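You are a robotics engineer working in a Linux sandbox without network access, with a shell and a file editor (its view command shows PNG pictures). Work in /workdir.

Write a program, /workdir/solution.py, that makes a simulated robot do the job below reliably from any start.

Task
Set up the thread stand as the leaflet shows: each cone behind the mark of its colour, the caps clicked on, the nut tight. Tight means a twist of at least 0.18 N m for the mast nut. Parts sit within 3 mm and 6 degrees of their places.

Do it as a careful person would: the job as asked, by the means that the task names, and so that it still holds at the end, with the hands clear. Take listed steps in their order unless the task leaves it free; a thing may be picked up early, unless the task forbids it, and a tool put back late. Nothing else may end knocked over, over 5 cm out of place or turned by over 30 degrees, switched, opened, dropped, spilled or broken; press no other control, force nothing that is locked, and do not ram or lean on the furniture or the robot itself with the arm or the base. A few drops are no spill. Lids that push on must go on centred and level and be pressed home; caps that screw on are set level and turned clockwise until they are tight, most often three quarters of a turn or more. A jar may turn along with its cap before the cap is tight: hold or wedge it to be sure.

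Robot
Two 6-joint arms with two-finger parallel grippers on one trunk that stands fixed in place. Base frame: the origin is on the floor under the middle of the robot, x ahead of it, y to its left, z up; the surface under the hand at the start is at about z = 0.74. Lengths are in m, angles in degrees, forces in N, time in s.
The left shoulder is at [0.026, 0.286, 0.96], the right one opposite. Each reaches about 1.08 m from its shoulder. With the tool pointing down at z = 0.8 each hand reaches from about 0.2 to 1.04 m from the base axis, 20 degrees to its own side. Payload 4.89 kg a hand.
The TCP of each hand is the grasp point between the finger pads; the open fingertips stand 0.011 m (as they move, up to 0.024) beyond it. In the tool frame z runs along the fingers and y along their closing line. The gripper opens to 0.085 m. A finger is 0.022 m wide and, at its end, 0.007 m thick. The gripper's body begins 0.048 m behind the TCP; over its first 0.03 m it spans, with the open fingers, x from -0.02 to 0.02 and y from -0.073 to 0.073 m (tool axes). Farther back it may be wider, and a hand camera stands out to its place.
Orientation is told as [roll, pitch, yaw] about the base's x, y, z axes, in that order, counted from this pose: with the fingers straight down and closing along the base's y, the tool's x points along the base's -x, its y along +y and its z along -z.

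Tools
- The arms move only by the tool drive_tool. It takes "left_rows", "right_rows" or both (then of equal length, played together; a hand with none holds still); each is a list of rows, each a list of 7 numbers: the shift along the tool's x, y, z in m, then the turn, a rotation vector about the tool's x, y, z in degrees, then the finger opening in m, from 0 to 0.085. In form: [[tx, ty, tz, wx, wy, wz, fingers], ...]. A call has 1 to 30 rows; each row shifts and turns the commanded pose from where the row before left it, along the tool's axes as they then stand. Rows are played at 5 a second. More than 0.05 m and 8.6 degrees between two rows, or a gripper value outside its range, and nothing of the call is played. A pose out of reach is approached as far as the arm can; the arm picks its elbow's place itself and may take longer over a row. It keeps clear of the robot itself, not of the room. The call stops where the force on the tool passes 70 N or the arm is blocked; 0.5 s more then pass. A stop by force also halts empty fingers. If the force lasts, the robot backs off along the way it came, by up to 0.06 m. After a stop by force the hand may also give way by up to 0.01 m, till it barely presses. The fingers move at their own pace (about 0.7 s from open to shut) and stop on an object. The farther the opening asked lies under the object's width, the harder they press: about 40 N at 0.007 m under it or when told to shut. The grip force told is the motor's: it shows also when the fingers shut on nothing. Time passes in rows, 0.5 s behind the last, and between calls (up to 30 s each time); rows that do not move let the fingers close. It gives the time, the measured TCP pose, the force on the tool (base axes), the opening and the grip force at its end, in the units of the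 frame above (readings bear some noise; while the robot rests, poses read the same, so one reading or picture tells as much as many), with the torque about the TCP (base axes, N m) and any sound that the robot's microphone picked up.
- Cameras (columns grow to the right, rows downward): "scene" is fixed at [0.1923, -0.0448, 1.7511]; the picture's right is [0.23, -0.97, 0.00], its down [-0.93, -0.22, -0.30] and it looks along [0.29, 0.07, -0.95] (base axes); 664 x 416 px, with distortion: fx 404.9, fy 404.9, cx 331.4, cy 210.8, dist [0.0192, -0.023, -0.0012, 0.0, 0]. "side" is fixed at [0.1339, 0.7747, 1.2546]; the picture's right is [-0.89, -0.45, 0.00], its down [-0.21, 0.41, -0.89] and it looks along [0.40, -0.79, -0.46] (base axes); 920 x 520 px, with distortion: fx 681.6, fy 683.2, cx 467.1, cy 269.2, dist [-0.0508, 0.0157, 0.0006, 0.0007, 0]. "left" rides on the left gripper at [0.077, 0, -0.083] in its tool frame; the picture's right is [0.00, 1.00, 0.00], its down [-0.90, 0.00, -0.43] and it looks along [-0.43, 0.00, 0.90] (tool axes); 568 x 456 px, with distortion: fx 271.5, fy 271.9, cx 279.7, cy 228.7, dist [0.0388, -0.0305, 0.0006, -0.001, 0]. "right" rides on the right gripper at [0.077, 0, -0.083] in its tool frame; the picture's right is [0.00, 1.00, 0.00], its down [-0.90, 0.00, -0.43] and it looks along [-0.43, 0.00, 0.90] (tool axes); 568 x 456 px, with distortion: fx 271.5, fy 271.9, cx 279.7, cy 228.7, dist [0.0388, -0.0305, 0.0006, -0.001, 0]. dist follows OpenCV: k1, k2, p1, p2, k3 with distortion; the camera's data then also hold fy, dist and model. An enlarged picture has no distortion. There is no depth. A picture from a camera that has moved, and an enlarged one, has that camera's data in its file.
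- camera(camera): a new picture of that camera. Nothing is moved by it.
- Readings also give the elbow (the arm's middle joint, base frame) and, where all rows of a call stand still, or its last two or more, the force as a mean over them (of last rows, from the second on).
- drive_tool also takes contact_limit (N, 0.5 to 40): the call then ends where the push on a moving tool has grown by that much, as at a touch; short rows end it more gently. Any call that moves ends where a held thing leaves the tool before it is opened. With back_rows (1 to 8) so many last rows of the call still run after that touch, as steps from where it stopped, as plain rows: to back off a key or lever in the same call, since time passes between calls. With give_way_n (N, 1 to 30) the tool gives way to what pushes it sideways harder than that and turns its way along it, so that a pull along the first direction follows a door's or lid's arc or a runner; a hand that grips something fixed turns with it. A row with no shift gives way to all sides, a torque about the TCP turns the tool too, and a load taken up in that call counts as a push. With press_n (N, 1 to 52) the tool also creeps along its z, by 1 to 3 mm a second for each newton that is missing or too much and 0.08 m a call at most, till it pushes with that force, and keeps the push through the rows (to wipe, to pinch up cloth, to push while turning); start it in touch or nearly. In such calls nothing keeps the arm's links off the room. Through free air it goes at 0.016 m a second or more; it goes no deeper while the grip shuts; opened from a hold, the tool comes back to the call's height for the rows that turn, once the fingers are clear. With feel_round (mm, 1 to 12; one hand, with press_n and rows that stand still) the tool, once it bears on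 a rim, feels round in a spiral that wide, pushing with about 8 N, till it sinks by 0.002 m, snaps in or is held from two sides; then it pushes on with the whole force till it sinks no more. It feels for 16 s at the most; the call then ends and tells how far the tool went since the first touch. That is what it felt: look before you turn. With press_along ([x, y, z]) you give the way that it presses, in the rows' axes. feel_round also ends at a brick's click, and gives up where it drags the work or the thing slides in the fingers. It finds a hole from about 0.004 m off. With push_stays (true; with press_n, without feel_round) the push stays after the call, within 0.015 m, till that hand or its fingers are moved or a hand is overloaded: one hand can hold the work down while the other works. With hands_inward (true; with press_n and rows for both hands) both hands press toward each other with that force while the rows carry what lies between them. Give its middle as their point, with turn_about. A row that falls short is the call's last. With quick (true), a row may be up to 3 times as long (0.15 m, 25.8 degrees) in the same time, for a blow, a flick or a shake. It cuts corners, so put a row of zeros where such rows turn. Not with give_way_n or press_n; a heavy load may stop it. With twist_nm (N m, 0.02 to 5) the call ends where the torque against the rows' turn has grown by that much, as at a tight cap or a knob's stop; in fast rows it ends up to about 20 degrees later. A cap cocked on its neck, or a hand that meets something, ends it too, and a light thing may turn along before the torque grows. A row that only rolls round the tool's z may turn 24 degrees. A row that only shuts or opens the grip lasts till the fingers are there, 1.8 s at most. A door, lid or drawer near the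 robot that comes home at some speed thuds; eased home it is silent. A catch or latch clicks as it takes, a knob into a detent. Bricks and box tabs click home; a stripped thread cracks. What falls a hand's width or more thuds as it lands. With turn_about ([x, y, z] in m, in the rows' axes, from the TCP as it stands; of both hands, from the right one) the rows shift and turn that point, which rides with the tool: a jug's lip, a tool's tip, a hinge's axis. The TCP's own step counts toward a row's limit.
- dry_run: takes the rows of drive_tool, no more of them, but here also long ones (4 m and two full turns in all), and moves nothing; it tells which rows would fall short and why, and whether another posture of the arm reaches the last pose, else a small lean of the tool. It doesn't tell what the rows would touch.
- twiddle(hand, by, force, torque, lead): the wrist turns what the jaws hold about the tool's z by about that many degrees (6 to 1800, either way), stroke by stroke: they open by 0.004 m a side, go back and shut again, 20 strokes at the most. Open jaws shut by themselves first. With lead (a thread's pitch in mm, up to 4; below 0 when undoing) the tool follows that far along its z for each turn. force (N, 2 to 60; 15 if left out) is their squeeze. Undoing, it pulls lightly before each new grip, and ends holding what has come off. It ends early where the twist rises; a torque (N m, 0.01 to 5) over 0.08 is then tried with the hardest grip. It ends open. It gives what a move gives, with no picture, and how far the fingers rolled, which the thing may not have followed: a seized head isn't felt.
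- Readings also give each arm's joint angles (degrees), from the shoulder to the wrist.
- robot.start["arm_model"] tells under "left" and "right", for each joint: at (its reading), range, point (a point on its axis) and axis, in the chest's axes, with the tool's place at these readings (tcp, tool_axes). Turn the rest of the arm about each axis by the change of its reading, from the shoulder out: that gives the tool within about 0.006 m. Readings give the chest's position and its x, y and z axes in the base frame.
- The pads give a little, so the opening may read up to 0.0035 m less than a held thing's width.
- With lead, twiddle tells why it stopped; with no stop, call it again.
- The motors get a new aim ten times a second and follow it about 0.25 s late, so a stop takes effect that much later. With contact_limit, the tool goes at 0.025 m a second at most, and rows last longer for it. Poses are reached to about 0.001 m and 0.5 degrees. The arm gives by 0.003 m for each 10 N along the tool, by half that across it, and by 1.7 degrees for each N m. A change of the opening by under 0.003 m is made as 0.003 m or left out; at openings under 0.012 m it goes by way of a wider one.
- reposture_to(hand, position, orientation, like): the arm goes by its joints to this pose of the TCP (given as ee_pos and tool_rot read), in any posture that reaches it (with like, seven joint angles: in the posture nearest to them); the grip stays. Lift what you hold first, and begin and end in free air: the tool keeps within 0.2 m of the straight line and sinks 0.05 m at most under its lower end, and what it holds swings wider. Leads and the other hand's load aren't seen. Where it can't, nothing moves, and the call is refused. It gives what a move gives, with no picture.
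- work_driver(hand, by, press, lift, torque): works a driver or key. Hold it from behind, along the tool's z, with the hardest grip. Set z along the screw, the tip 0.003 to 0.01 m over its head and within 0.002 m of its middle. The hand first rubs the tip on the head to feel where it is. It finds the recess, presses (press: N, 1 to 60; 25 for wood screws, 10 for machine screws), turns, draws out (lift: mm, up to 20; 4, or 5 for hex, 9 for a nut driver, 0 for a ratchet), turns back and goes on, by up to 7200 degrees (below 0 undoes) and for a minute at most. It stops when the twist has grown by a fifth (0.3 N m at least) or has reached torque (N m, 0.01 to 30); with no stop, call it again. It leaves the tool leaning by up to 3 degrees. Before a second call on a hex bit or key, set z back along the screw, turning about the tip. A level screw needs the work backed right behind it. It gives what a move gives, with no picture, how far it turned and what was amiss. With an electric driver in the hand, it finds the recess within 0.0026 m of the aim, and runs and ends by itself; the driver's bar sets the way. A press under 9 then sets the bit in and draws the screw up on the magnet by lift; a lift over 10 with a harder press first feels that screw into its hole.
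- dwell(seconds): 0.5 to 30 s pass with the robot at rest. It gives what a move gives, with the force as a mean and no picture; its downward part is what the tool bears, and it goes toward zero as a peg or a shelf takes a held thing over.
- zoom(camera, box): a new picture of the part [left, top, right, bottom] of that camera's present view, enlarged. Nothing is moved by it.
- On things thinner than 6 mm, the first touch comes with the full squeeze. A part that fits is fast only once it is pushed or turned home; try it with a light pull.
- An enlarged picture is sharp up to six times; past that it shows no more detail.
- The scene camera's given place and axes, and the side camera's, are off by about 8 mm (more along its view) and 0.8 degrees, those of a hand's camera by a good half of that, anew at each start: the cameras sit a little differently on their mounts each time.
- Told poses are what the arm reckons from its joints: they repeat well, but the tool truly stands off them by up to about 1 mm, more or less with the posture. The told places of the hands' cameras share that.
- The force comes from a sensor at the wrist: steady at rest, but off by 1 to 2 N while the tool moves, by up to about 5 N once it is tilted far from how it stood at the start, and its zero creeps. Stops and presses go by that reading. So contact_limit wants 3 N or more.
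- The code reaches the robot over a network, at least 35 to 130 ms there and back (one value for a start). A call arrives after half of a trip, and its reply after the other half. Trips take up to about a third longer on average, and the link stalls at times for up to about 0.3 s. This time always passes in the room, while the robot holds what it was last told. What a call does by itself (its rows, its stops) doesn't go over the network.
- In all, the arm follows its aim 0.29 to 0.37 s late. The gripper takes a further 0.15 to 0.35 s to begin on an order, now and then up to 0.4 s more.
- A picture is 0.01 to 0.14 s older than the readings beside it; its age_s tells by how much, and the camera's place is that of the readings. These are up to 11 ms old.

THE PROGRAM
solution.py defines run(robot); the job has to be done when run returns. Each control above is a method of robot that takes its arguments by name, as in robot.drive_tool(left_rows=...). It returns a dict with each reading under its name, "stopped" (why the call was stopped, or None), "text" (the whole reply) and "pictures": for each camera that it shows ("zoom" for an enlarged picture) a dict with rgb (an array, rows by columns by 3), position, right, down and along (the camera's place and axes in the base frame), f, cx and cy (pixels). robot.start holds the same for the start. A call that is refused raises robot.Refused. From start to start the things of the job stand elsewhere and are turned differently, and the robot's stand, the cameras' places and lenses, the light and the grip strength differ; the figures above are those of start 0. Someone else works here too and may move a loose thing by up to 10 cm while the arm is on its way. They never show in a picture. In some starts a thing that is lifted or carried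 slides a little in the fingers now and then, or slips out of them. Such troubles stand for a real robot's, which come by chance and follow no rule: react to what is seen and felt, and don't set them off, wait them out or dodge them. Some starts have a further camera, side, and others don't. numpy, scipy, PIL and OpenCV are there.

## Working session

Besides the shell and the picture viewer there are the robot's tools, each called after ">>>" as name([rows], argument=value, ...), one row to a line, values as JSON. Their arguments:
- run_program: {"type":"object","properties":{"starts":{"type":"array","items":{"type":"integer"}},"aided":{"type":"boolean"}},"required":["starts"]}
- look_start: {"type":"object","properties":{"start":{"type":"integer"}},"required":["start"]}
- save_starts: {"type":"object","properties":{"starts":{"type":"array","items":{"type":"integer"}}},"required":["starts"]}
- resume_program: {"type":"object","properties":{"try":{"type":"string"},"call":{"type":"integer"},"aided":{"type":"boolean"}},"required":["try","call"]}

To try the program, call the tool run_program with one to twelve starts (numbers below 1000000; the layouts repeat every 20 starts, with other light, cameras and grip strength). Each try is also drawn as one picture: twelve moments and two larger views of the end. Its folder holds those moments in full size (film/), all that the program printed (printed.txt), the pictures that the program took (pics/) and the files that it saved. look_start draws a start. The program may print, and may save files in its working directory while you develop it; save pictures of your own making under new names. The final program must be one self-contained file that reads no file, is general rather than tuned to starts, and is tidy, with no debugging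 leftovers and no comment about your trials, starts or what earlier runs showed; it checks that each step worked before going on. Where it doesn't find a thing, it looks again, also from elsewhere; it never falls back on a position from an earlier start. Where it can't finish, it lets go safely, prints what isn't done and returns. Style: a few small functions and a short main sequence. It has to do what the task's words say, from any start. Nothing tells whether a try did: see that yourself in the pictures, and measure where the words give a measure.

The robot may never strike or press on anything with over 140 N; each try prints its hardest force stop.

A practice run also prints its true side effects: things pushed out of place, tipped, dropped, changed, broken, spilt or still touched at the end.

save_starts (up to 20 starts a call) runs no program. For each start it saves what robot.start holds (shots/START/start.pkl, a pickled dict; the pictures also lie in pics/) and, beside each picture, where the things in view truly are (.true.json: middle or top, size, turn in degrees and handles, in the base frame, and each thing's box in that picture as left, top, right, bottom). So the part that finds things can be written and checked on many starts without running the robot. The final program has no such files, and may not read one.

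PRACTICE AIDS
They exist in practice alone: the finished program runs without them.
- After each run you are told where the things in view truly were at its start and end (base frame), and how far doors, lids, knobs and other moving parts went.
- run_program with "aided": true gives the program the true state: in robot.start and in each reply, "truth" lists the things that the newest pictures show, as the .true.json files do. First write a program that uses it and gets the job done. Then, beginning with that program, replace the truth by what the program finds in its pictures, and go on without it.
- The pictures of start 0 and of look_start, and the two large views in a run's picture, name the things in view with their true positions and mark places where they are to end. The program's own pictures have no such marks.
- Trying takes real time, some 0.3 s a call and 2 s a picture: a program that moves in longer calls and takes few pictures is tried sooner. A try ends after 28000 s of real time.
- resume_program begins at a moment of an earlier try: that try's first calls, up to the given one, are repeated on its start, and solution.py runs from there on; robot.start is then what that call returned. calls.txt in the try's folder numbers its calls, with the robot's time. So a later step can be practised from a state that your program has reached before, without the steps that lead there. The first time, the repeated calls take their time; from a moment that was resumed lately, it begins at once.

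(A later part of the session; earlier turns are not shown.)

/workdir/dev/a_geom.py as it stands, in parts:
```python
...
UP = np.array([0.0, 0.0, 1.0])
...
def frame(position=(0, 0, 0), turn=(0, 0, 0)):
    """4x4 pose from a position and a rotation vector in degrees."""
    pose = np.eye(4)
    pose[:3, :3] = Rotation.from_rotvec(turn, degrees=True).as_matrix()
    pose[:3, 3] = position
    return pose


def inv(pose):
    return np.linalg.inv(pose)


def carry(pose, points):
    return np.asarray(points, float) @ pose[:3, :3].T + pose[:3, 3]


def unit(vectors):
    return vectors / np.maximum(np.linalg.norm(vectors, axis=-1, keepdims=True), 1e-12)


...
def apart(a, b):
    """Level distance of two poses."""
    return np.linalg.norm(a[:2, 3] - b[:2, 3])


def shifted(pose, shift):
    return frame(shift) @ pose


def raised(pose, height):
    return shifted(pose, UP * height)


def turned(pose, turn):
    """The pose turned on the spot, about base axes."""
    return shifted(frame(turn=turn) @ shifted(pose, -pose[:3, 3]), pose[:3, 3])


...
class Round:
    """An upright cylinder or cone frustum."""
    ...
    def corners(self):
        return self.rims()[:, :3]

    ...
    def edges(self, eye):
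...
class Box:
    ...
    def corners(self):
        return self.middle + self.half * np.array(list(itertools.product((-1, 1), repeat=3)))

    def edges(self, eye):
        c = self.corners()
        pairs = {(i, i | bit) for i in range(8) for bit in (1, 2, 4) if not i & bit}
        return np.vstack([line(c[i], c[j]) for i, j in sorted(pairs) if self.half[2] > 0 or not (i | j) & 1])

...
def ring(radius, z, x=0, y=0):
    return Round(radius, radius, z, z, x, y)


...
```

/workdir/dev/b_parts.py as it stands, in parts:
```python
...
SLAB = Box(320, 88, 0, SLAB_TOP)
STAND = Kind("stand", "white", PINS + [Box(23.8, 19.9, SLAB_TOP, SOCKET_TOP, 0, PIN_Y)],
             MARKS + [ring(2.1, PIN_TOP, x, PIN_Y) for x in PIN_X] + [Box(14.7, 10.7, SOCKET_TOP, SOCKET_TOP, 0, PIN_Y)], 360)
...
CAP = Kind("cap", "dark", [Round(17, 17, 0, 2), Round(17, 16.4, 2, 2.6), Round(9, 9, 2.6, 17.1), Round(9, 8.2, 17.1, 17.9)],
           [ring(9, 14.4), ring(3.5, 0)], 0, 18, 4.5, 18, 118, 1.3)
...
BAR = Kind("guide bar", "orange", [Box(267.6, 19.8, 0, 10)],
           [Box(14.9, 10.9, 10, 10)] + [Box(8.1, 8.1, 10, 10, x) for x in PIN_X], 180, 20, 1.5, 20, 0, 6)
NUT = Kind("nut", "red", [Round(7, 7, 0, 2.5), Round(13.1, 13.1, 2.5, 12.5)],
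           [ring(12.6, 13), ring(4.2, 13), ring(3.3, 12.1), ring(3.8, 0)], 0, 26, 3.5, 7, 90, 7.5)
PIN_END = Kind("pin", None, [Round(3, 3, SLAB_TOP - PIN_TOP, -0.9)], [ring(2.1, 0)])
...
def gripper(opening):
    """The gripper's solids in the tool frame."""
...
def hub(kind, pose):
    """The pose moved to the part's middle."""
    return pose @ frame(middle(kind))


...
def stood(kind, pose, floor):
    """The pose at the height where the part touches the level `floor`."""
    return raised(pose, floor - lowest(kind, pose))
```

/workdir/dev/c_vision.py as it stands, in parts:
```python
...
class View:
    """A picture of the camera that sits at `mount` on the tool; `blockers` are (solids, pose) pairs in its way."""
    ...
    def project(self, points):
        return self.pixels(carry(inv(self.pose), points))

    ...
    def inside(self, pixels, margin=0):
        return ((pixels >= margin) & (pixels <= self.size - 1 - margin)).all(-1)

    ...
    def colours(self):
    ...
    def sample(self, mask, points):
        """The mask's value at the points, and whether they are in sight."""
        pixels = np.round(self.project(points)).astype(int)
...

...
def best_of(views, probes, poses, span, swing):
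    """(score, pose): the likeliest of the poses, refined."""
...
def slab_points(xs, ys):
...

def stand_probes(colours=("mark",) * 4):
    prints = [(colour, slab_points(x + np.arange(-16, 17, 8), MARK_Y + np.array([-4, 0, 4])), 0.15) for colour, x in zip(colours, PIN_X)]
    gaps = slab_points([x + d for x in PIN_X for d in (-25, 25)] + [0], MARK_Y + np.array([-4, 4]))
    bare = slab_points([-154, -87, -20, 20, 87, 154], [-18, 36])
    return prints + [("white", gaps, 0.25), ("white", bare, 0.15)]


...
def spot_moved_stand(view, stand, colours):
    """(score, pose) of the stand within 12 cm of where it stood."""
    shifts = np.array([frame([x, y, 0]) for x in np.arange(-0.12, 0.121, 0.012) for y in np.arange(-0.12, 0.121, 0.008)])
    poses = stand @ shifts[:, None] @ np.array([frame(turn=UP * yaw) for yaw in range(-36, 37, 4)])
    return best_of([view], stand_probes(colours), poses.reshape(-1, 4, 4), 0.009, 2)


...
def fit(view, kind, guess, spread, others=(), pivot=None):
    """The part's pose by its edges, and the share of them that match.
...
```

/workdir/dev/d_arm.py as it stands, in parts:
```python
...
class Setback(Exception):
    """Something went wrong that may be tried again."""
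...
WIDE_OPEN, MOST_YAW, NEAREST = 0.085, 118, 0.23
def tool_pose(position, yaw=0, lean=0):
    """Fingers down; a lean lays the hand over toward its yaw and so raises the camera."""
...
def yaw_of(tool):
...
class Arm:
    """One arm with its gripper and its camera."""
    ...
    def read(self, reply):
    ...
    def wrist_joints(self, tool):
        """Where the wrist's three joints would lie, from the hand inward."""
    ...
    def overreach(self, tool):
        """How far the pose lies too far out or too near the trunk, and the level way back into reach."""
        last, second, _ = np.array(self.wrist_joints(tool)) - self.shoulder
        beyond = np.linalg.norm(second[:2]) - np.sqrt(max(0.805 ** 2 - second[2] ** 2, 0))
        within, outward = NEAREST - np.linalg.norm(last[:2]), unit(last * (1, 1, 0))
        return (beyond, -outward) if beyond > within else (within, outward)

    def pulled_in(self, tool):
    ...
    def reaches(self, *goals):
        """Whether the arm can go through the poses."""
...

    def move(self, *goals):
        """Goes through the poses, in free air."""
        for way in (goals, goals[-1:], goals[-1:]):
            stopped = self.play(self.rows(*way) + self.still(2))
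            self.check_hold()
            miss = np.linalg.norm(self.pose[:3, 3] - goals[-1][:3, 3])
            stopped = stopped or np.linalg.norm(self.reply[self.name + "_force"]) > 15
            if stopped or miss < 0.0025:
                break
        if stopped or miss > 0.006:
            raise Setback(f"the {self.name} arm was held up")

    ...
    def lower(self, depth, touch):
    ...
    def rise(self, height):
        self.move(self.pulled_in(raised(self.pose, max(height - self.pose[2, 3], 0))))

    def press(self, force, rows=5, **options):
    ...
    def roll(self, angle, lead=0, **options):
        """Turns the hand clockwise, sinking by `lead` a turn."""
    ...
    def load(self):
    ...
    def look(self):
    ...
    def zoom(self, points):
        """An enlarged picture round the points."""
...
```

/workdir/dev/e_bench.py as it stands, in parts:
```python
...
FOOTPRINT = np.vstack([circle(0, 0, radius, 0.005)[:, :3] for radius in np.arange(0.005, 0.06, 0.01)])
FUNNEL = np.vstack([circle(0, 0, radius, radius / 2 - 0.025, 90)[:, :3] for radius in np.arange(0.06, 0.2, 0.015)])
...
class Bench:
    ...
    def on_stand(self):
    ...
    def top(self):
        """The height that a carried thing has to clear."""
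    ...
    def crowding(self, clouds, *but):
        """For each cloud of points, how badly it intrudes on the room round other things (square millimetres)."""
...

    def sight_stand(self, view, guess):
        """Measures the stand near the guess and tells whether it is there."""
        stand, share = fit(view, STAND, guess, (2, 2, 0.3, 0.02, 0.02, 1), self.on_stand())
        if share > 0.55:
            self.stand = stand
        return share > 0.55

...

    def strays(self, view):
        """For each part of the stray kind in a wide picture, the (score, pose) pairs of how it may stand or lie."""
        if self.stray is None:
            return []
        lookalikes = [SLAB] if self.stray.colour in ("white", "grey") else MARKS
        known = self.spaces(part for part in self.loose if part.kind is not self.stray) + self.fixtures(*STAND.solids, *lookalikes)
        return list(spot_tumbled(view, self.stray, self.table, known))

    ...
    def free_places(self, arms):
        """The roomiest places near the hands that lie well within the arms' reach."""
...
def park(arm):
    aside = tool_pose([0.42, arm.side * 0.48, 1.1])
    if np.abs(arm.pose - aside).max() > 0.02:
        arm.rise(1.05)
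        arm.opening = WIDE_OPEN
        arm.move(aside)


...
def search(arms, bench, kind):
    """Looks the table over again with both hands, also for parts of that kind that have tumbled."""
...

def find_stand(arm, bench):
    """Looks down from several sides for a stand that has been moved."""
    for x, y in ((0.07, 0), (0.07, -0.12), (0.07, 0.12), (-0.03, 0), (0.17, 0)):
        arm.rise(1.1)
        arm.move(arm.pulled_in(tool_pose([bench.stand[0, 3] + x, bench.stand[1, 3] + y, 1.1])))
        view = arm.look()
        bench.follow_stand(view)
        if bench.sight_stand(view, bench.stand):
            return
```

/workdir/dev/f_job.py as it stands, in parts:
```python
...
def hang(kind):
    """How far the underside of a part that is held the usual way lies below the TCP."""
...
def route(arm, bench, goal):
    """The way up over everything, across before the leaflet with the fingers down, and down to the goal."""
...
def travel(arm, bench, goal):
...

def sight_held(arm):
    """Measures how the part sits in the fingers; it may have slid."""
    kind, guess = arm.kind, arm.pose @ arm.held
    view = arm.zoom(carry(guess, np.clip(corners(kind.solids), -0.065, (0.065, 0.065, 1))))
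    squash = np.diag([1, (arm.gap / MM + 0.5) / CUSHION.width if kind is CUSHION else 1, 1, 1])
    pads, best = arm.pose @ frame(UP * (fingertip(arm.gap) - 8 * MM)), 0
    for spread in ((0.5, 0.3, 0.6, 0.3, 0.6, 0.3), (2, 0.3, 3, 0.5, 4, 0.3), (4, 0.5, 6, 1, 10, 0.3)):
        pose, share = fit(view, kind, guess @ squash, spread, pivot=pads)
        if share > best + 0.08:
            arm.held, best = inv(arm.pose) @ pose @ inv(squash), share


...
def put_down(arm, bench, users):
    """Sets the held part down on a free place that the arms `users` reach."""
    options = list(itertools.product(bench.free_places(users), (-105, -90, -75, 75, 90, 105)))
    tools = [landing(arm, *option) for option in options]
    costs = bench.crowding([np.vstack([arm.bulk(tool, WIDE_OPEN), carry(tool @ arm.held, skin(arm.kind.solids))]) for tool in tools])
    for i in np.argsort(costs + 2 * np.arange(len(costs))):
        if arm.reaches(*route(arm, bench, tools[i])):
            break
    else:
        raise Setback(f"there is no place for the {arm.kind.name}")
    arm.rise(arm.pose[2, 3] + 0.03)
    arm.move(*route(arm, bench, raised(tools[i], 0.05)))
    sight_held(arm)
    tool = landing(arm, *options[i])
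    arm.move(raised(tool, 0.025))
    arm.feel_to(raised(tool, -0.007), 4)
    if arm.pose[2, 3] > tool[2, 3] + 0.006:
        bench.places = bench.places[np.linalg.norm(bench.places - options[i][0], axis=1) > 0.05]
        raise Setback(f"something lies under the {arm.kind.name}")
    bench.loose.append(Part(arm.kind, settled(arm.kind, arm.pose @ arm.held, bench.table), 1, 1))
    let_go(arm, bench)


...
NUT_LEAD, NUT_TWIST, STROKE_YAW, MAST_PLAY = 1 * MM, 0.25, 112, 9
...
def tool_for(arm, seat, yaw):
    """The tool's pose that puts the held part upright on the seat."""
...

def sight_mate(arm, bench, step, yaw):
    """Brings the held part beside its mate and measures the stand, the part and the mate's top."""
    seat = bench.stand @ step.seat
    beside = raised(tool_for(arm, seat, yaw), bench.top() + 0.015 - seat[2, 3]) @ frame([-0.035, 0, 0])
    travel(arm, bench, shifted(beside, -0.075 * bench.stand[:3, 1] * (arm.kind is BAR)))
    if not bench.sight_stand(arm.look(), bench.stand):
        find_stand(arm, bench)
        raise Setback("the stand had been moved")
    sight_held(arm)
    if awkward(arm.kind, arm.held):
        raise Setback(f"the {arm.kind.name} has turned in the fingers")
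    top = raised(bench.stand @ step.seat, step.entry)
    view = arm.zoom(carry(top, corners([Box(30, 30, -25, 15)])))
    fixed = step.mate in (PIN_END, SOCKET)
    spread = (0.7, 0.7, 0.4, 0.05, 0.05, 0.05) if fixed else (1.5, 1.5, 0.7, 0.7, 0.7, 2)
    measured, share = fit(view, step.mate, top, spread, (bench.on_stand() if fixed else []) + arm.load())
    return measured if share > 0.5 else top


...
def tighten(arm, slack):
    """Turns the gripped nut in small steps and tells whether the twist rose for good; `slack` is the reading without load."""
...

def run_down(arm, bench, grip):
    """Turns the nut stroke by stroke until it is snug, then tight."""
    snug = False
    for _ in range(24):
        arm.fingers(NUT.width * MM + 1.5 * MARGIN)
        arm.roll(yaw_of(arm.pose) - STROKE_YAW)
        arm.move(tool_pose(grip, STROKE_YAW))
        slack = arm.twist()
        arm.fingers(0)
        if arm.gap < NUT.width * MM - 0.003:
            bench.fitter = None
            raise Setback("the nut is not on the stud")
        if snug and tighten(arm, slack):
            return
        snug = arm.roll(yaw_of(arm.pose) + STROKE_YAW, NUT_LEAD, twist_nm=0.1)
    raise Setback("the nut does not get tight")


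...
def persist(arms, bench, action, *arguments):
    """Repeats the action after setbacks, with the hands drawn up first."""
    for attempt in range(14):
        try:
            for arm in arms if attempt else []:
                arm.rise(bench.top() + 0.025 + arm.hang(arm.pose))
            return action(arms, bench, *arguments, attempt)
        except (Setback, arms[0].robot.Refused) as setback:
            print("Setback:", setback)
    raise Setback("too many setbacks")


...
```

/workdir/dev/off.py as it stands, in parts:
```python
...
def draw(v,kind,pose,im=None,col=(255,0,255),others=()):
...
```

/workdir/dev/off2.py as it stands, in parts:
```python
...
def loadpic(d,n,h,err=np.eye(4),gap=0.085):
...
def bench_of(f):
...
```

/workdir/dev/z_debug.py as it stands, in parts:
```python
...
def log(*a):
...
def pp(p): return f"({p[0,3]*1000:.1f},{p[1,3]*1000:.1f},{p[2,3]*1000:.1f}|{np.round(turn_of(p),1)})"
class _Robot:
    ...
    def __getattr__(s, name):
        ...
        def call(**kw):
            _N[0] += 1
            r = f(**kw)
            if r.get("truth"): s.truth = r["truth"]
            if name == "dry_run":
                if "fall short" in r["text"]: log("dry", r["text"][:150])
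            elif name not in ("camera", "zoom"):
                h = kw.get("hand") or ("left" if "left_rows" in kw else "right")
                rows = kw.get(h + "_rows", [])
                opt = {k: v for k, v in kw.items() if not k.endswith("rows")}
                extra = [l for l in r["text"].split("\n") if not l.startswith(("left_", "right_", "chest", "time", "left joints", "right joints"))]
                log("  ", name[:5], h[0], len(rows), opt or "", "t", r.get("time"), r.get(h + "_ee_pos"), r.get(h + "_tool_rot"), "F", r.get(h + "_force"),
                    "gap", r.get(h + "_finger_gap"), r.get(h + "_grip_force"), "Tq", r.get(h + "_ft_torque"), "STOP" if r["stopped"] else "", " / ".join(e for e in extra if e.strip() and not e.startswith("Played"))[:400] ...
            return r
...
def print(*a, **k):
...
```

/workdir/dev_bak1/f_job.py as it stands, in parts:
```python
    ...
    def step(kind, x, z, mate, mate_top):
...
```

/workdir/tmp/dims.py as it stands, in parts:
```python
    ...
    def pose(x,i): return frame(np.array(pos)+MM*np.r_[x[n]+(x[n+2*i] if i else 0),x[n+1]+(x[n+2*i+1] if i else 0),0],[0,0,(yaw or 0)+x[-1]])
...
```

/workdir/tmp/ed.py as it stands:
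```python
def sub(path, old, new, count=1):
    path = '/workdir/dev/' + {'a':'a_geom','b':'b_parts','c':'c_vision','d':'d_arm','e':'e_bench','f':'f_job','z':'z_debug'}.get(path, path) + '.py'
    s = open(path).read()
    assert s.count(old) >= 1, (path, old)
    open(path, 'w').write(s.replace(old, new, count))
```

```bash
cd /workdir && for s in 57 42; do grep -B12 "SETBACK the cap missed" runs/026_start$s/log.txt | sed 's/  */ /g; s/, /,/g' | cut -c1-170 | grep -v "off goal"| grep -v "> enter"; grep -A16 "SETBACK the cap missed" runs/026_start$s/log.txt | grep "fit pin\|fit cap\|contact\|feel" | sed 's/  */ /g; s/, /,/g' | cut -c1-170; done
```

```text
[303|481s] drive r 1 t 498.4 [0.4673,-0.4726,0.7703] [0.1,0.2,-0.1] F [0.6,0.5,0.3] gap 0.0179 39.7 Tq [-0.03,0.08,0.0] 
[304|485s] drive r 21 t 503.3 [0.5292,-0.0425,0.9053] [0.1,0.1,-90.0] F [1.3,0.6,1.1] gap 0.0179 40.0 Tq [-0.03,0.15,0.0] 
[305|487s] fit stand share 0.94 (522.3,-130.7,740.6|[ -0. 0. -90.]) d (1.2,0.2,0.1|[-0. 0. 0.])
[306|488s] fit cap share 0.93 (529.4,-43.1,875.6|[ -0.3 -0.3 -90. ]) d (0.4,0.1,-0.2|[-0. -0.2 0. ])
[306|488s] fit cap share 0.91 (529.4,-43.2,875.5|[ -0.3 -0.3 -90. ]) d (0.5,0.1,-0.3|[-0.1 -0.2 -0. ])
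[306|488s] fit cap share 0.91 (529.4,-43.2,875.5|[ -0.3 -0.3 -90. ]) d (0.5,0.1,-0.3|[-0.1 -0.2 0. ])
[307|490s] fit pin share 1.0 (530.3,-8.3,862.6|[ -0. 0. -90.]) d (-0.3,-0.0,0.1|[ 0. 0. -0.])
[308|491s] drive r 4 t 505.7 [0.5302,-0.0077,0.9085] [0.1,0.5,-90.0] F [1.5,0.8,0.0] gap 0.0179 40.0 Tq [-0.09,0.17,-0.01] 
[309|492s] drive r 3 t 507.1 [0.5302,-0.0075,0.8959] [0.1,0.5,-90.0] F [0.8,0.8,0.6] gap 0.0179 39.8 Tq [-0.08,0.08,0.02] 
[310|495s] drive r 1 {'contact_limit': 12} t 508.5 [0.5303,-0.0076,0.8905] [0.1,0.5,-90.0] F [1.0,1.0,0.4] gap 0.0179 39.6 Tq [-0.11,0.12,0.0] STOP stopped in row 1 (righ
[310|495s] SETBACK the cap missed the pin
--
[333|538s] drive r 1 t 537.5 [0.4395,-0.3357,0.77] [-0.1,-0.1,0.1] F [0.6,1.1,0.4] gap 0.0176 39.7 Tq [-0.12,0.07,0.0] 
[334|542s] drive r 21 t 542.4 [0.5302,-0.1147,0.913] [0.2,0.4,-90.1] F [0.5,0.7,1.0] gap 0.0176 39.8 Tq [-0.06,0.06,0.0] 
[335|543s] fit stand share 0.97 (522.3,-130.5,740.7|[ -0. 0. -90.]) d (-0.1,0.2,0.1|[-0. -0. 0.1])
[336|544s] fit cap share 0.97 (530.4,-114.7,883.5|[ 0.3 -0. -90.1]) d (0.4,0.1,-0.3|[ 0. -0.2 -0. ])
[336|544s] fit cap share 0.97 (530.4,-114.8,883.4|[ 0.3 -0.1 -90.1]) d (0.4,0.1,-0.4|[ 0.1 -0.3 -0. ])
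[336|544s] fit cap share 0.99 (530.4,-114.8,883.5|[ 0.4 -0.1 -90.1]) d (0.4,0.1,-0.4|[ 0.1 -0.3 -0. ])
[337|545s] fit pin share 0.99 (530.2,-78.3,862.7|[ -0. 0. -90.]) d (-0.3,-0.0,0.1|[ 0. 0. -0.])
[338|547s] drive r 4 t 544.8 [0.5301,-0.0779,0.9081] [-0.2,0.0,-90.1] F [1.7,0.6,0.5] gap 0.0176 40.2 Tq [-0.06,0.22,0.0] 
[339|548s] drive r 3 t 546.1 [0.5304,-0.0781,0.8963] [-0.2,0.0,-90.1] F [1.4,0.8,0.9] gap 0.0176 39.6 Tq [-0.07,0.19,0.01] 
[340|551s] drive r 1 {'contact_limit': 12} t 547.5 [0.5307,-0.0779,0.89] [-0.2,0.0,-90.1] F [1.1,1.1,0.5] gap 0.0176 40.5 Tq [-0.1,0.12,-0.01] STOP stopped in row 1 (righ
[340|551s] SETBACK the cap missed the pin
--
[385|646s] drive r 21 t 612.9 [0.5303,-0.2174,0.9115] [-0.2,-0.1,89.9] F [1.0,0.5,0.8] gap 0.0176 39.9 Tq [-0.01,0.11,0.02] 
[386|647s] fit stand share 0.91 (521.5,-130.3,740.7|[ -0. -0. -89.6]) d (0.3,-0.4,-0.0|[0. 0. 0.3])
[387|648s] fit cap share 1.0 (530.5,-217.3,881.9|[-0.2 -0.2 89.9]) d (-0.1,-0.1,-0.6|[-0.1 -0.1 -0. ])
[387|648s] fit cap share 1.01 (530.5,-217.1,881.6|[-0.4 -0.1 89.9]) d (0.0,-0.1,-1.0|[-0.1 0.1 -0. ])
[387|648s] fit cap share 0.89 (530.0,-216.2,882.5|[ 7.5 -6. 89.7]) d (1.0,0.4,-0.0|[ 1.2 -8.6 0. ])
[388|650s] fit pin share 1.0 (530.3,-252.3,862.9|[ -0. -0. -89.6]) d (-0.0,0.0,0.1|[ 0. 0. -0.])
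[389|651s] drive r 4 t 615.4 [0.5296,-0.2521,0.9089] [0.3,0.0,89.9] F [1.0,1.2,0.7] gap 0.0176 40.4 Tq [-0.13,0.14,0.0] 
[390|652s] drive r 3 t 616.7 [0.5305,-0.2531,0.8964] [0.3,0.0,89.9] F [1.4,0.7,0.3] gap 0.0176 39.6 Tq [-0.04,0.18,0.0] 
[391|655s] drive r 1 {'contact_limit': 12} t 618.0 [0.5308,-0.2523,0.8901] [0.3,-0.1,89.9] F [0.4,2.0,1.4] gap 0.0176 39.5 Tq [-0.1,0.14,0.02] STOP stopped in row 1 (righ
[391|655s] SETBACK the cap missed the pin
[315|501s] fit cap share 0.94 (530.6,-44.2,877.2|[ -0.7 -0.7 -90. ]) d (0.2,0.0,0.1|[-0. -0.9 -0. ])
[315|501s] fit cap share 0.94 (530.6,-44.2,877.3|[ -0.9 -0.9 -90. ]) d (0.2,0.0,0.1|[-0.1 -1.2 -0. ])
[315|501s] fit cap share 0.94 (530.6,-44.2,877.3|[ -1. -0.9 -90. ]) d (0.2,0.0,0.1|[-0.1 -1.2 -0. ])
[316|502s] fit pin share 0.95 (530.1,-8.4,862.7|[ -0. 0. -90.1]) d (-0.2,-0.1,0.1|[0. 0. 0.])
[319|507s] drive r 1 {'contact_limit': 12} t 518.1 [0.53,-0.0082,0.8801] [0.2,1.3,-90.0] F [1.0,1.1,3.1] gap 0.0179 39.9 Tq [-0.13,0.12,-0.03] 
[345|556s] fit cap share 1.01 (531.2,-114.4,882.1|[ -1.5 -1. -90.1]) d (0.2,0.1,-0.0|[-0.1 -1.4 -0. ])
[345|556s] fit cap share 0.99 (531.1,-114.5,882.2|[ -1.9 -1.2 -90.1]) d (0.3,0.1,0.1|[-0.3 -1.8 0. ])
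[345|556s] fit cap share 0.97 (531.1,-114.5,882.2|[ -2. -1.1 -90.1]) d (0.3,0.0,0.1|[-0.4 -1.8 0. ])
[346|558s] fit pin share 1.0 (530.5,-78.2,862.7|[ -0. 0. -90.]) d (-0.2,-0.1,0.1|[ 0. 0. -0.])
[349|563s] drive r 1 {'contact_limit': 12} t 557.1 [0.5307,-0.0787,0.8796] [0.2,2.0,-89.6] F [1.0,0.7,1.6] gap 0.0176 39.9 Tq [-0.07,0.12,0.0] 
[396|666s] fit cap share 1.03 (530.1,-217.0,882.1|[-0.1 -0.1 90.4]) d (0.1,0.2,-0.1|[ 0. -0.1 0. ])
[396|666s] fit cap share 1.01 (530.2,-217.0,882.0|[-0.2 -0.1 90.4]) d (0.2,0.2,-0.2|[-0. 0. -0.])
[396|666s] fit cap share 1.05 (530.2,-217.0,882.0|[-0.2 -0.1 90.4]) d (0.2,0.2,-0.2|[ 0. -0. -0.])
[397|668s] fit pin share 0.95 (530.3,-252.1,862.8|[ -0. -0. -90.]) d (-0.1,0.1,0.1|[-0. -0. -0.])
[400|673s] drive r 1 {'contact_limit': 12} t 627.6 [0.531,-0.252,0.8904] [0.3,0.0,90.4] F [1.4,0.4,-0.6] gap 0.0176 39.7 Tq [0.0,0.18,-0.01] STOP stopped in row 1 (right 
[401|705s] drive r 5 {'press_n': 9,'press_along': [-0.0,-0.0052359638314195805,0.9999862922474267],'feel_round': 4} t 633.8 [0.53,-0.2525,0.8799] [-0.2,-0.5,90.5] F [1.3,
[333|479s] drive r 1 t 497.9 [0.4318,-0.1527,0.7698] [-0.2,0.2,-45.4] F [0.0,-0.9,1.5] gap 0.0179 40.5 Tq [0.11,0.04,-0.01] 
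[334|482s] drive r 16 t 501.9 [0.478,0.1568,0.9068] [0.3,0.5,-89.6] F [0.3,0.0,1.1] gap 0.0179 40.8 Tq [0.0,0.09,-0.02] 
[335|483s] fit stand share 0.82 (470.9,68.0,740.5|[ -0. 0. -89.9]) d (1.8,-0.3,0.1|[-0. 0. -0.2])
[336|484s] fit cap share 0.94 (478.2,156.0,877.1|[ 0.1 -0.3 -89.6]) d (0.3,0.1,-0.1|[-0. -0.4 0. ])
[336|484s] fit cap share 0.94 (478.2,156.0,877.2|[ -0.1 -0.5 -89.6]) d (0.4,0.0,-0.0|[-0. -0.6 0. ])
[336|484s] fit cap share 0.94 (478.2,156.0,877.1|[ -0.1 -0.4 -89.6]) d (0.4,0.0,-0.1|[-0.1 -0.5 0. ])
[337|485s] fit pin share 0.99 (479.1,190.9,862.4|[ -0. 0. -89.9]) d (-0.8,0.3,-0.0|[-0. -0. 0.])
[338|486s] drive r 4 t 504.0 [0.4794,0.1914,0.908] [-0.1,0.5,-89.6] F [1.1,-0.6,0.4] gap 0.0179 40.7 Tq [0.09,0.18,-0.02] 
[339|487s] drive r 3 t 505.3 [0.4785,0.192,0.8961] [-0.1,0.5,-89.6] F [0.5,-0.4,0.3] gap 0.0179 40.9 Tq [0.05,0.09,-0.02] 
[340|491s] drive r 1 {'contact_limit': 12} t 506.7 [0.4793,0.1919,0.89] [-0.1,0.5,-89.6] F [0.5,-1.7,1.6] gap 0.0179 40.6 Tq [0.07,0.15,-0.01] STOP stopped in row 1 (righ
[340|491s] SETBACK the cap missed the pin
[345|499s] fit cap share 0.92 (478.1,155.1,876.4|[ -0.5 -0.4 -90.1]) d (0.2,-0.1,-0.2|[-0. -0.7 -0. ])
[345|499s] fit cap share 0.91 (478.1,155.0,876.5|[ -0.6 -0.5 -90.1]) d (0.2,-0.1,-0.1|[-0. -0.9 -0. ])
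[345|499s] fit cap share 0.92 (478.0,155.1,876.5|[ -0.7 -0.5 -90.1]) d (0.2,-0.1,-0.1|[-0.1 -0.9 0. ])
[346|500s] fit pin share 1.04 (479.1,191.0,862.5|[ -0. 0. -89.3]) d (-0.5,0.5,0.0|[-0. 0. 0.])
[349|504s] drive r 1 {'contact_limit': 12} t 515.8 [0.4793,0.1911,0.8897] [0.3,1.2,-90.1] F [0.7,-0.6,-0.6] gap 0.0179 40.7 Tq [0.1,0.12,-0.05] STOP stopped in row 1 (rig
```

```bash
cd /workdir && grep -n -A28 "^def enter" dev_bak1/f_job.py; grep -h "cap missed" runs/02[0-3]_*/log.txt | grep SETBACK | wc -l; ls -d runs/02[0-3]_* | wc -l; grep -h -B1 "feel_round" runs/02[0-3]_*/log.txt | grep -c feel_round; python3 - <<'E'
from PIL import Image
import glob
d='/workdir/runs/026_start58/'
ims=[Image.open(d+f) for f in ('f736nut.jpg','f739nut.jpg','f745nut.jpg','f473nut.jpg','f476nut.jpg','f482nut.jpg') if glob.glob(d+f)]
print(len(ims),ims[0].size)
W=Image.new('RGB',(3*420,2*340))
for i,m in enumerate(ims): W.paste(m.resize((420,340)),(i%3*420,i//3*340))
W.save('/workdir/tmp/m.png')
E
ls runs/026_start58/f4[6-8]*
```

```text
164:def enter(arm, bench, step, feel):
165-    """Leads the held part onto its mate, and gives the tool's height at which it is home."""
166-    seat = bench.stand @ step.seat
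167-    inward = wrap(heading(bench.stand) + (180 if step.seat[0, 3] > 0 else 0))
168-    yaw = best_yaw(bench, arm.kind, seat, seat[2, 3] + step.entry - free_way(arm, step) + hang(arm.kind), liked=inward)
169-    top = sight_mate(arm, bench, step, yaw)
170-    over, way = tool_for(arm, top, yaw), free_way(arm, step)
171-    arm.move(raised(over, arm.pose[2, 3] - over[2, 3]), raised(over, 0.016))
172-    arm.move(shifted(arm.pose, top[:3, 3] + UP * 0.004 - carry(arm.pose, arm.held[:3, 3])))
173-    touch, least = (4, 0.0025) if arm.kind is NUT else (12, min(0.4 * step.entry, 0.01))
174-    arm.lower(arm.pose[2, 3] - over[2, 3] + way, touch)
175-    if feel and over[2, 3] - arm.pose[2, 3] < least:
176-        arm.press(9, feel_round=4)
177-        arm.lower(arm.pose[2, 3] - over[2, 3] + way, touch)
178-    if over[2, 3] - arm.pose[2, 3] < least:
179-        raise Setback(f"the {arm.kind.name} missed the {step.mate.name}")
180-    return over[2, 3] - step.entry
181-
182-
183-def click_on(arm):
184-    """Presses the cap until it is heard to snap on."""
185-    for rows in (6, 15, 30):
186-        if not any("snap" in sound or "click" in sound for sound in arm.sounds):
187-            arm.press(52, rows)
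188-
189-
190-def push_home(arm, home):
191-    for force in (15, 30, 50):
192-        arm.press(force)
2
18
0
6 (568, 453)
runs/026_start58/f460spi.jpg
runs/026_start58/f468bar.jpg
runs/026_start58/f472sta.jpg
runs/026_start58/f473nut.jpg
runs/026_start58/f476nut.jpg
runs/026_start58/f481sta.jpg
runs/026_start58/f482nut.jpg
runs/026_start58/f483stu.jpg
```

View /workdir/tmp/m.png

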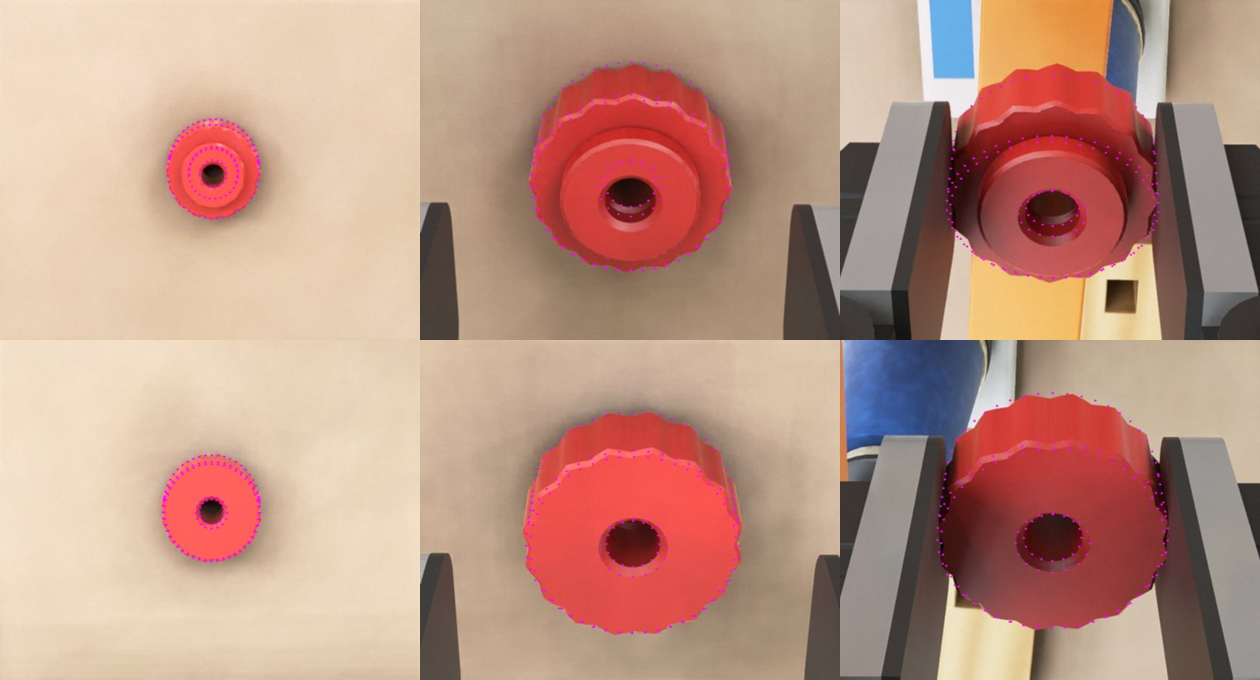

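```bash
cd /workdir && cat > tmp/t9.py <<'E'
exec(open('/workdir/dev/off2.py').read())
class R:
    def dry_run(s,**k): return {"text":""}
def arms_of(f):
    S=pickle.load(open(f,'rb')); out=[]
    for d in S["arms"]:
        a=Arm.__new__(Arm); a.__dict__.update(d); a.robot=R(); a.kind=None; out.append(a)
    return out
f='runs/026_start42/state19.pkl'
b,_,n=bench_of(f); arms=arms_of(f); b.loose=[p for p in b.loose if p.kind is not NUT]
print(pp(b.leaflet),b.places.min(0),b.places.max(0))
arm=arms[1]; arm.pose=tool_pose([.555,-.057,.77])
for p in b.free_places([arm]):
    print(p,round(arm.overreach(tool_pose(p+UP*.1))[0],3),[b.crowding([p+q]).round() for q in (FOOTPRINT,FUNNEL)])
for p in ([.35,-.25,.74],[.38,-.1,.74],[.35,-.15,.74],[.36,-.35,.74]):
    p=np.array(p);print(p,round(arm.overreach(tool_pose(p+UP*.1))[0],3),[b.crowding([p+q]).round() for q in (FOOTPRINT,FUNNEL)])
E
python3 tmp/t9.py; grep -h -A9 "> enter .* nut" runs/026_start{46,53,57}/log.txt | grep -c xx; for s in 46 53 57; do grep -A14 "> enter .* nut" runs/026_start$s/log.txt | grep contact_limit | sed 's/  */ /g; s/, /,/g' | cut -c1-200; done; grep -B3 -A3 "SETBACK the left arm was held" runs/026_start59/log.txt | sed 's/  */ /g; s/, /,/g' | cut -c1-330 | head -9
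```

```text
(696.7,128.9,739.9|[ 0.   0.  -9.6]) [ 0.34 -0.26  0.74] [0.59 0.44 0.74]
[0.34 0.37 0.74] -0.059 [array([0.]), array([80.])]
[ 0.34 -0.23  0.74] -0.11 [array([0.]), array([660.])]
[ 0.36 -0.26  0.74] -0.114 [array([0.]), array([676.])]
[ 0.34 -0.26  0.74] -0.097 [array([0.]), array([706.])]
[ 0.38 -0.26  0.74] -0.13 [array([0.]), array([735.])]
[0.34 0.34 0.74] -0.081 [array([0.]), array([840.])]
[ 0.4  -0.26  0.74] -0.147 [array([0.]), array([903.])]
[0.34 0.39 0.74] -0.036 [array([0.]), array([0.])]
[ 0.35 -0.25  0.74] -0.106 [array([0.]), array([696.])]
[ 0.38 -0.1   0.74] -0.223 [array([412.]), array([4819.])]
[ 0.35 -0.15  0.74] -0.166 [array([0.]), array([3011.])]
[ 0.36 -0.35  0.74] -0.078 [array([0.]), array([540.])]
0
[493|851s] drive r 1 {'contact_limit': 4} t 773.6 [0.472,-0.0721,0.9725] [0.0,-0.2,-86.8] F [0.5,0.9,1.5] gap 0.0268 40.7 Tq [-0.19,0.05,-0.02] STOP stopped in row 1 (right hand): the force on the too
[601|1024s] drive r 1 {'contact_limit': 4} t 954.2 [0.6794,0.0117,0.9722] [0.2,0.3,-88.3] F [0.3,0.5,1.6] gap 0.0265 21.1 Tq [-0.1,0.04,0.02] STOP stopped in row 1 (right hand): the force on the tool 
[492|925s] drive r 1 {'contact_limit': 4} t 772.4 [0.5852,-0.1304,0.9674] [0.0,0.3,-91.4] F [1.3,0.8,0.7] gap 0.0269 39.1 Tq [-0.06,0.14,0.02] 
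[591|1117s] drive r 1 {'contact_limit': 4} t 950.0 [0.5297,-0.1314,0.974] [0.3,0.0,-90.5] F [1.8,1.3,2.1] gap 0.0269 38.7 Tq [-0.17,0.18,0.01] STOP stopped in row 1 (right hand): the force on the tool
[386|670s] drive l 24 t 635.0 [0.2834,-0.2557,0.9372] [-0.1,0.0,-0.3] F [0.6,-0.1,0.6] gap 0.0853 0.1 Tq [-0.02,0.11,-0.04] left hand out of reach,approached as far as the arm can: row 20 (row 20: the arm would meet the other arm; short by 0.023 m and 0.0 degrees)
[387|671s] drive l 3 t 635.9 [0.2835,-0.2557,0.9373] [-0.2,0.0,-0.2] F [0.5,0.1,0.3] gap 0.0853 0.0 Tq [-0.04,0.09,-0.03] left hand out of reach,approached as far as the arm can: row 1 (row 1: the arm would meet the other arm; short by 0.025 m and 0.0 degrees)
[388|671s] drive l 3 t 636.9 [0.2835,-0.2557,0.9372] [-0.2,0.0,-0.2] F [0.4,0.0,0.5] gap 0.0853 0.1 Tq [-0.02,0.08,-0.03] left hand out of reach,approached as far as the arm can: row 1 (row 1: the arm would meet the other arm; short by 0.025 m and 0.0 degrees)
[388|671s] SETBACK the left arm was held up
[388|671s] PRINT Setback: the left arm was held up
[389|672s] drive l 3 t 638.2 [0.2836,-0.2557,0.9372] [-0.2,0.0,-0.2] F [0.4,0.2,0.6] gap 0.0853 0.1 Tq [-0.05,0.08,-0.02] 
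[390|672s] drive r 3 t 639.5 [0.4198,-0.4808,1.1001] [0.1,0.4,0.1] F [0.5,0.7,-0.2] gap 0.0848 0.0 Tq [-0.11,0.09,0.01] 
```

```bash
cd /workdir && for k in pin socket "foot's head" spigot stud; do echo -n "$k: "; grep -h "fit $k share" runs/02[0-6]_*/log.txt | sed -E 's/.*share ([0-9.]+).*/\1/' | sort -n | awk '{a[NR]=$1} END{printf "n=%d: ",NR; for(i=1;i<=12&&i<=NR;i++)printf a[i]" "; print " med "a[int(NR/2)]}'; done; echo -n "stand: "; grep -h "fit stand share" runs/02[0-3]_*/log.txt | sed -E 's/.*share ([0-9.]+).*/\1/' | sort -n | head -12 | tr '\n' ' '; grep -l "find_stand" runs/0*/log.txt
```

```text
pin: n=288: 0.3 0.3 0.34 0.34 0.37 0.38 0.45 0.53 0.57 0.58 0.64 0.73  med 0.97
socket: n=13: 0.74 0.81 0.85 0.86 0.88 0.89 0.89 0.89 0.9 0.9 0.94 0.94  med 0.89
foot's head: n=13: 0.92 0.95 0.95 0.95 0.95 0.96 0.97 0.97 0.97 0.98 0.99 0.99  med 0.96
spigot: n=14: 0.66 0.66 0.74 0.82 0.82 0.83 0.83 0.84 0.84 0.85 0.89 0.89  med 0.83
stud: n=17: 0.26 0.31 0.4 0.4 0.42 0.72 0.75 0.75 0.78 0.87 0.87 0.89  med 0.75
stand: 0.44 0.46 0.53 0.55 0.56 0.58 0.63 0.68 0.71 0.71 0.72 0.72 runs/023_start56/log.txt
```

```bash
cd /workdir && cat > tmp/p.py <<'E'
exec(open('/workdir/tmp/ed.py').read())
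sub('b', "[Round(7, 7, 0, 2.5), Round(13.1, 13.1, 2.5, 12.5)]", "[Round(8.4, 9, 0, 0.6), Round(9, 9, 0.6, 3), Round(13.1, 13.1, 3, 12.5)]")
sub('b', "ring(3.8, 0)], 0, 26, 3.5", "ring(4.1, 0)], 0, 26, 3.5")
sub('c', '''def stand_probes(colours=("mark",) * 4):''', '''SLAB_RIMS = [slab_points([x], range(-32, 33, 8)) for x in (-152, 152)] + [slab_points(range(-140, 141, 20), [y]) for y in (-36, 36)]


def stand_gone(view, stand):
    """Whether bare table shows where a rim of the slab should be."""
    samples = [view.sample(view.colours["table"], carry(stand, rim)) for rim in SLAB_RIMS]
    return any(bare.sum() > max(4, 0.6 * seen.sum()) for bare, seen in samples)


def stand_probes(colours=("mark",) * 4):''')
sub('c', '''    return best_of([view], stand_probes(colours), poses.reshape(-1, 4, 4), 0.009, 2)''',
'''    probes = stand_probes(colours) + [("table", rim, -0.5) for rim in SLAB_RIMS]
    return best_of([view], probes, poses.reshape(-1, 4, 4), 0.009, 2)''')
s = open('/workdir/dev/e_bench.py').read()
a, b = s.index("    def sight_stand("), s.index("    def strays(")
s = s[:a] + '''    def sight_stand(self, view):
        """Refines the stand's pose by its edges."""
        stand, share = fit(view, STAND, self.stand, (2, 2, 0.3, 0.02, 0.02, 1), self.on_stand())
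        if share > 0.55:
            self.stand = stand

    def follow_stand(self, view):
        """Finds the stand anew if it has left its place, and tells whether the view agrees with its pose."""
        if stand_gone(view, self.stand):
            score, stand = spot_moved_stand(view, self.stand, self.colours)
            if score > 0.45 and not stand_gone(view, stand):
                self.stand = stand
                self.sight_stand(view)
        return not stand_gone(view, self.stand)

''' + s[b:]
a = s.index("def find_stand(")
s = s[:a] + '''def find_stand(arm, bench):
    """Looks down from several sides for a stand that has been moved."""
    for x, y in ((0.07, 0), (0.07, -0.12), (0.07, 0.12), (-0.03, 0), (0.17, 0)):
        arm.rise(1.1)
        arm.move(arm.pulled_in(tool_pose([bench.stand[0, 3] + x, bench.stand[1, 3] + y, 1.1])))
        if bench.follow_stand(arm.look()):
            return
'''
open('/workdir/dev/e_bench.py', 'w').write(s)
sub('e', '''    if np.abs(arm.pose - aside).max() > 0.02:
        arm.rise(1.05)
        arm.opening = WIDE_OPEN
''', '''    if np.abs(arm.pose - aside).max() > 0.02:
        arm.rise(1.05)
        arm.opening = arm.opening if arm.kind else WIDE_OPEN
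''')
sub('d', '''        """How far the pose lies too far out or too near the trunk, and the level way back into reach."""
        last, second, _ = np.array(self.wrist_joints(tool)) - self.shoulder
        beyond = np.linalg.norm(second[:2]) - np.sqrt(max(0.805 ** 2 - second[2] ** 2, 0))
        within, outward = NEAREST - np.linalg.norm(last[:2]), unit(last * (1, 1, 0))
        return (beyond, -outward) if beyond > within else (within, outward)
''', '''        """How far the pose lies too far out, too near the trunk or the other arm, and the level way back into reach."""
        last, second, _ = np.array(self.wrist_joints(tool)) - self.shoulder
        beyond = np.linalg.norm(second[:2]) - np.sqrt(max(0.805 ** 2 - second[2] ** 2, 0))
        within, outward = NEAREST - np.linalg.norm(last[:2]), unit(last * (1, 1, 0))
        across = -self.side * last[1] - 0.63 - 0.8 * max(last[0] - 0.29, 0)
        return max((beyond, -outward), (within, outward), (across, np.array([0, self.side, 0])), key=lambda limit: limit[0])
''')
sub('d', "def move(self, *goals):", "def move(self, *goals, slack=0.006):")
sub('d', "if stopped or miss > 0.006:", "if stopped or miss > slack:")
sub('d', "max(height - self.pose[2, 3], 0))))", "max(height - self.pose[2, 3], 0))), slack=0.03)")

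sub('f', '''    for i in np.argsort(costs + 2 * np.arange(len(costs))):
        if arm.reaches(*route(arm, bench, tools[i])):
''', '''    strain = np.array([max(arm.overreach(raised(tool, rise))[0] for rise in (0, 0.2)) for tool in tools])
    for i in np.argsort(costs + 2 * np.arange(len(costs)) + 10000 * np.maximum(strain + 0.06, 0)):
        if arm.reaches(*route(arm, bench, raised(tools[i], 0.05)), tools[i]):
''')
s = open('/workdir/dev/f_job.py').read()
a, b = s.index("def sight_mate("), s.index("    sight_held(arm)\n    if awkward")
s = s[:a] + '''def look_beside(arm, bench, step, yaw):
    """Brings the held part beside its mate, clear of the camera's sight, and gives a wide picture from there."""
    seat = bench.stand @ step.seat
    beside = raised(tool_for(arm, seat, yaw), bench.top() + 0.015 - seat[2, 3]) @ frame([-0.035, 0, 0])
    travel(arm, bench, shifted(beside, -0.075 * bench.stand[:3, 1] * (arm.kind is BAR)))
    return arm.look()


def sight_mate(arm, bench, step, yaw):
    """Measures the stand, the held part and its mate's top."""
    view = look_beside(arm, bench, step, yaw)
    if stand_gone(view, bench.stand):
        find_stand(arm, bench)
        view = look_beside(arm, bench, step, yaw)
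    bench.sight_stand(view)
''' + s[b:]
open('/workdir/dev/f_job.py', 'w').write(s)
sub('f', '''    arm.lower(arm.pose[2, 3] - over[2, 3] + way, touch)
    if missed_before and over[2, 3] - arm.pose[2, 3] < least:
        arm.press(9, feel_round=4)
        arm.lower(arm.pose[2, 3] - over[2, 3] + way, touch)
    if over[2, 3] - arm.pose[2, 3] < least:
''', '''    met = arm.lower(arm.pose[2, 3] - over[2, 3] + way, touch)
    if missed_before and over[2, 3] - arm.pose[2, 3] < least:
        arm.press(9, feel_round=4)
        met = arm.lower(arm.pose[2, 3] - over[2, 3] + way, touch)
    if over[2, 3] - arm.pose[2, 3] < least or arm.kind is NUT and not met:
''')
sub('f', '''    """Turns the nut stroke by stroke until it is snug, then tight."""''', '''    """Turns the nut stroke by stroke until it is snug, then tight, and tells whether it got so."""''')
sub('f', '''        if snug and tighten(arm, slack):
            return
        snug = arm.roll(yaw_of(arm.pose) + STROKE_YAW, NUT_LEAD, twist_nm=0.1)
    raise Setback("the nut does not get tight")
''', '''        if snug and tighten(arm, slack):
            return True
        snug = arm.roll(yaw_of(arm.pose) + STROKE_YAW, NUT_LEAD, twist_nm=0.1)
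    return False
''')
sub('f', '''        run_down(arm, bench, grip)
''', '''        if not run_down(arm, bench, grip):
            bench.doubtful.append("the nut did not get tight")
''')
sub('f', '''                arm.rise(bench.top() + 0.025 + arm.hang(arm.pose))
''', '''                arm.rise(bench.top() + 0.025 + arm.hang(arm.pose))
                if attempt % 3 == 0:
                    park(arm)
''')
sub('z', '''            _N[0] += 1
''', '''            _N[0] += 1
            if time.time() - _T0 > 2700: log("TIME CAP"); raise KeyboardInterrupt
''')
E
python3 tmp/p.py; cat > tmp/t10.py <<'E'
exec(open('/workdir/dev/off2.py').read())
for d in sys.argv[1:]:
    d='runs/'+d; S=pickle.load(open(d+'/state03.pkl','rb')); stand=S['bench']['stand']; err={a['name']:a['mount_error'] for a in S['arms']}; col=S['bench']['colours']
    n=bad=0; miss=tot=0; rec=[]
    fs=[f for f in sorted(glob.glob(d+'/pics/*.json')) if re.search(r'_(left|right).json',f) and int(os.path.basename(f).split('_')[0])>0][:110]
    for k,f in enumerate(fs):
        num,h=os.path.basename(f)[:-5].split('_'); v=loadpic(d,num,h,err[h]); n+=1
        if stand_gone(v,stand): bad+=1; print(' false',num,h,pp(v.tool))
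        if k%8==0 and v.inside(v.project(carry(stand,corners([SLAB])))).all():
            rng=np.random.default_rng(k); a=rng.uniform(0,6.28); r=rng.uniform(.03,.1)
            old=turned(shifted(stand,[r*np.cos(a),r*np.sin(a),0]),UP*rng.uniform(-20,20))
            g=stand_gone(v,old); sc,st=spot_moved_stand(v,old,col)
            rec.append(f"{num}:{int(g)} {sc:.2f} {apart(st,stand)*1000:.0f}mm")
    print(d,n,bad,rec)
E
ls runs/026_start58/pics | sed -n '20,26p'; timeout 560 python3 tmp/t10.py 026_start58 026_start59 023_start56 026_start53
```

```text
019_left.png
022_left.json
022_left.png
024_left.json
024_left.png
027_left.json
027_left.png
runs/026_start58 110 0 ['007:1 0.72 1mm', '027:1 1.00 3mm', '368:1 0.55 2mm', '578:1 0.94 1mm', '700:0 0.81 1mm', '718:1 0.92 1mm']
 false 271 left (484.2,-24.5,953.1|[132.6 121.3  -0.4])
 false 291 left (483.2,-57.6,953.6|[-121.9  132.3    0.2])
runs/026_start59 110 2 ['027:1 1.00 2mm', '049:1 1.00 0mm', '1114:0 0.92 1mm', '1275:1 0.96 1mm', '165:0 0.58 4mm', '250:1 0.32 1mm']
runs/023_start56 49 0 ['027:1 1.00 2mm', '050:1 0.99 2mm', '150:1 0.85 1mm', '227:1 0.64 3mm', '330:1 0.59 1mm']
 false 387 left (678.7,27.4,952.3|[125.  129.1  -0.3])
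 false 407 left (680.9,-6.8,953.6|[-129.2  125.2   -0. ])
runs/026_start53 95 2 ['007:1 0.62 2mm', '027:1 1.00 2mm', '214:1 1.00 2mm', '296:1 0.51 3mm', '315:1 1.00 2mm', '572:1 0.96 3mm']
```

```bash
cd /workdir && cat > tmp/t11.py <<'E'
exec(open('/workdir/dev/off2.py').read())
d='runs/026_start58'; S=pickle.load(open(d+'/state03.pkl','rb')); err={a['name']:a['mount_error'] for a in S['arms']}
L=open(d+'/log.txt').read()
zs=sorted(int(os.path.basename(f).split('_')[0]) for f in glob.glob(d+'/pics/*zoom.json'))
ims=[]
for m in re.finditer(r'\[(\d+)\|\d+s\] measured nut (\d+) hub \[ *([-\d.]+) +([-\d.]+) +([-\d.]+) *\] tilt ([\d.]+)',L):
    n=int(m[1]); h=re.findall(r'drive (l|r)',L[:m.start()])[-1]; h={'l':'left','r':'right'}[h]
    num=f'{n:03d}'
    if not os.path.exists(f'{d}/pics/{num}_zoom.json'): print('no',num); continue
    P=json.load(open(f'{d}/pics/{num}_zoom.json')); P['rgb']=np.array(Image.open(f'{d}/pics/{num}_zoom.png').convert('RGB'))
    C=frame(P['position']);C[:3,:3]=Rotation.from_matrix(np.array([P[k] for k in ("right","down","along")]).T).as_matrix()
    M=frame([.077,0,-.083]);M[:3,:3]=Rotation.from_matrix(np.array([[0,1,0],[-.9029,0,-.4299],[-.4299,0,.9029]]).T).as_matrix()
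    T=C@inv(M); v=View(P,T,M[:3,3],err[h],[(gripper(.085),T)])
    x,y=float(m[3])/1000,float(m[4])/1000
    up=frame([x,y,.7402]); dn=stood(NUT,frame([x,y,.75],(180,0,0)),.7402)
    a=fit(v,NUT,up,(5,5,.7,.1,.1,.01))
    p=dn
    for sl in (5,1.5): p,s=fit(v,NUT,p,(sl,sl,1,sl/2,sl/2,sl),pivot=frame(hub(NUT,p)[:3,3]))
    print(n,m[2],'logged tilt',m[6],'up %.2f'%a[1],'down %.2f'%s,pp(p))
    if n in(736,739,473,476): ims.append(cv2.resize(draw(v,NUT,p),(420,340)))
Image.fromarray(np.hstack(ims)).save('tmp/m.png')
E
python3 tmp/t11.py
```

```text
473 1 logged tilt 0.0 up 0.90 down 1.00 (784.4,-112.0,752.9|[-179.6   -0.4   -0.4])
476 1 logged tilt 0.0 up 0.00 down 0.00 (782.3,-115.9,752.7|[180.   0.   0.])
no 533
no 536
no 592
595 1 logged tilt 178.9 up 0.00 down 0.00 (758.8,49.4,752.7|[180.   0.   0.])
no 610
no 613
no 669
no 672
no 687
no 691
no 736
no 739
```

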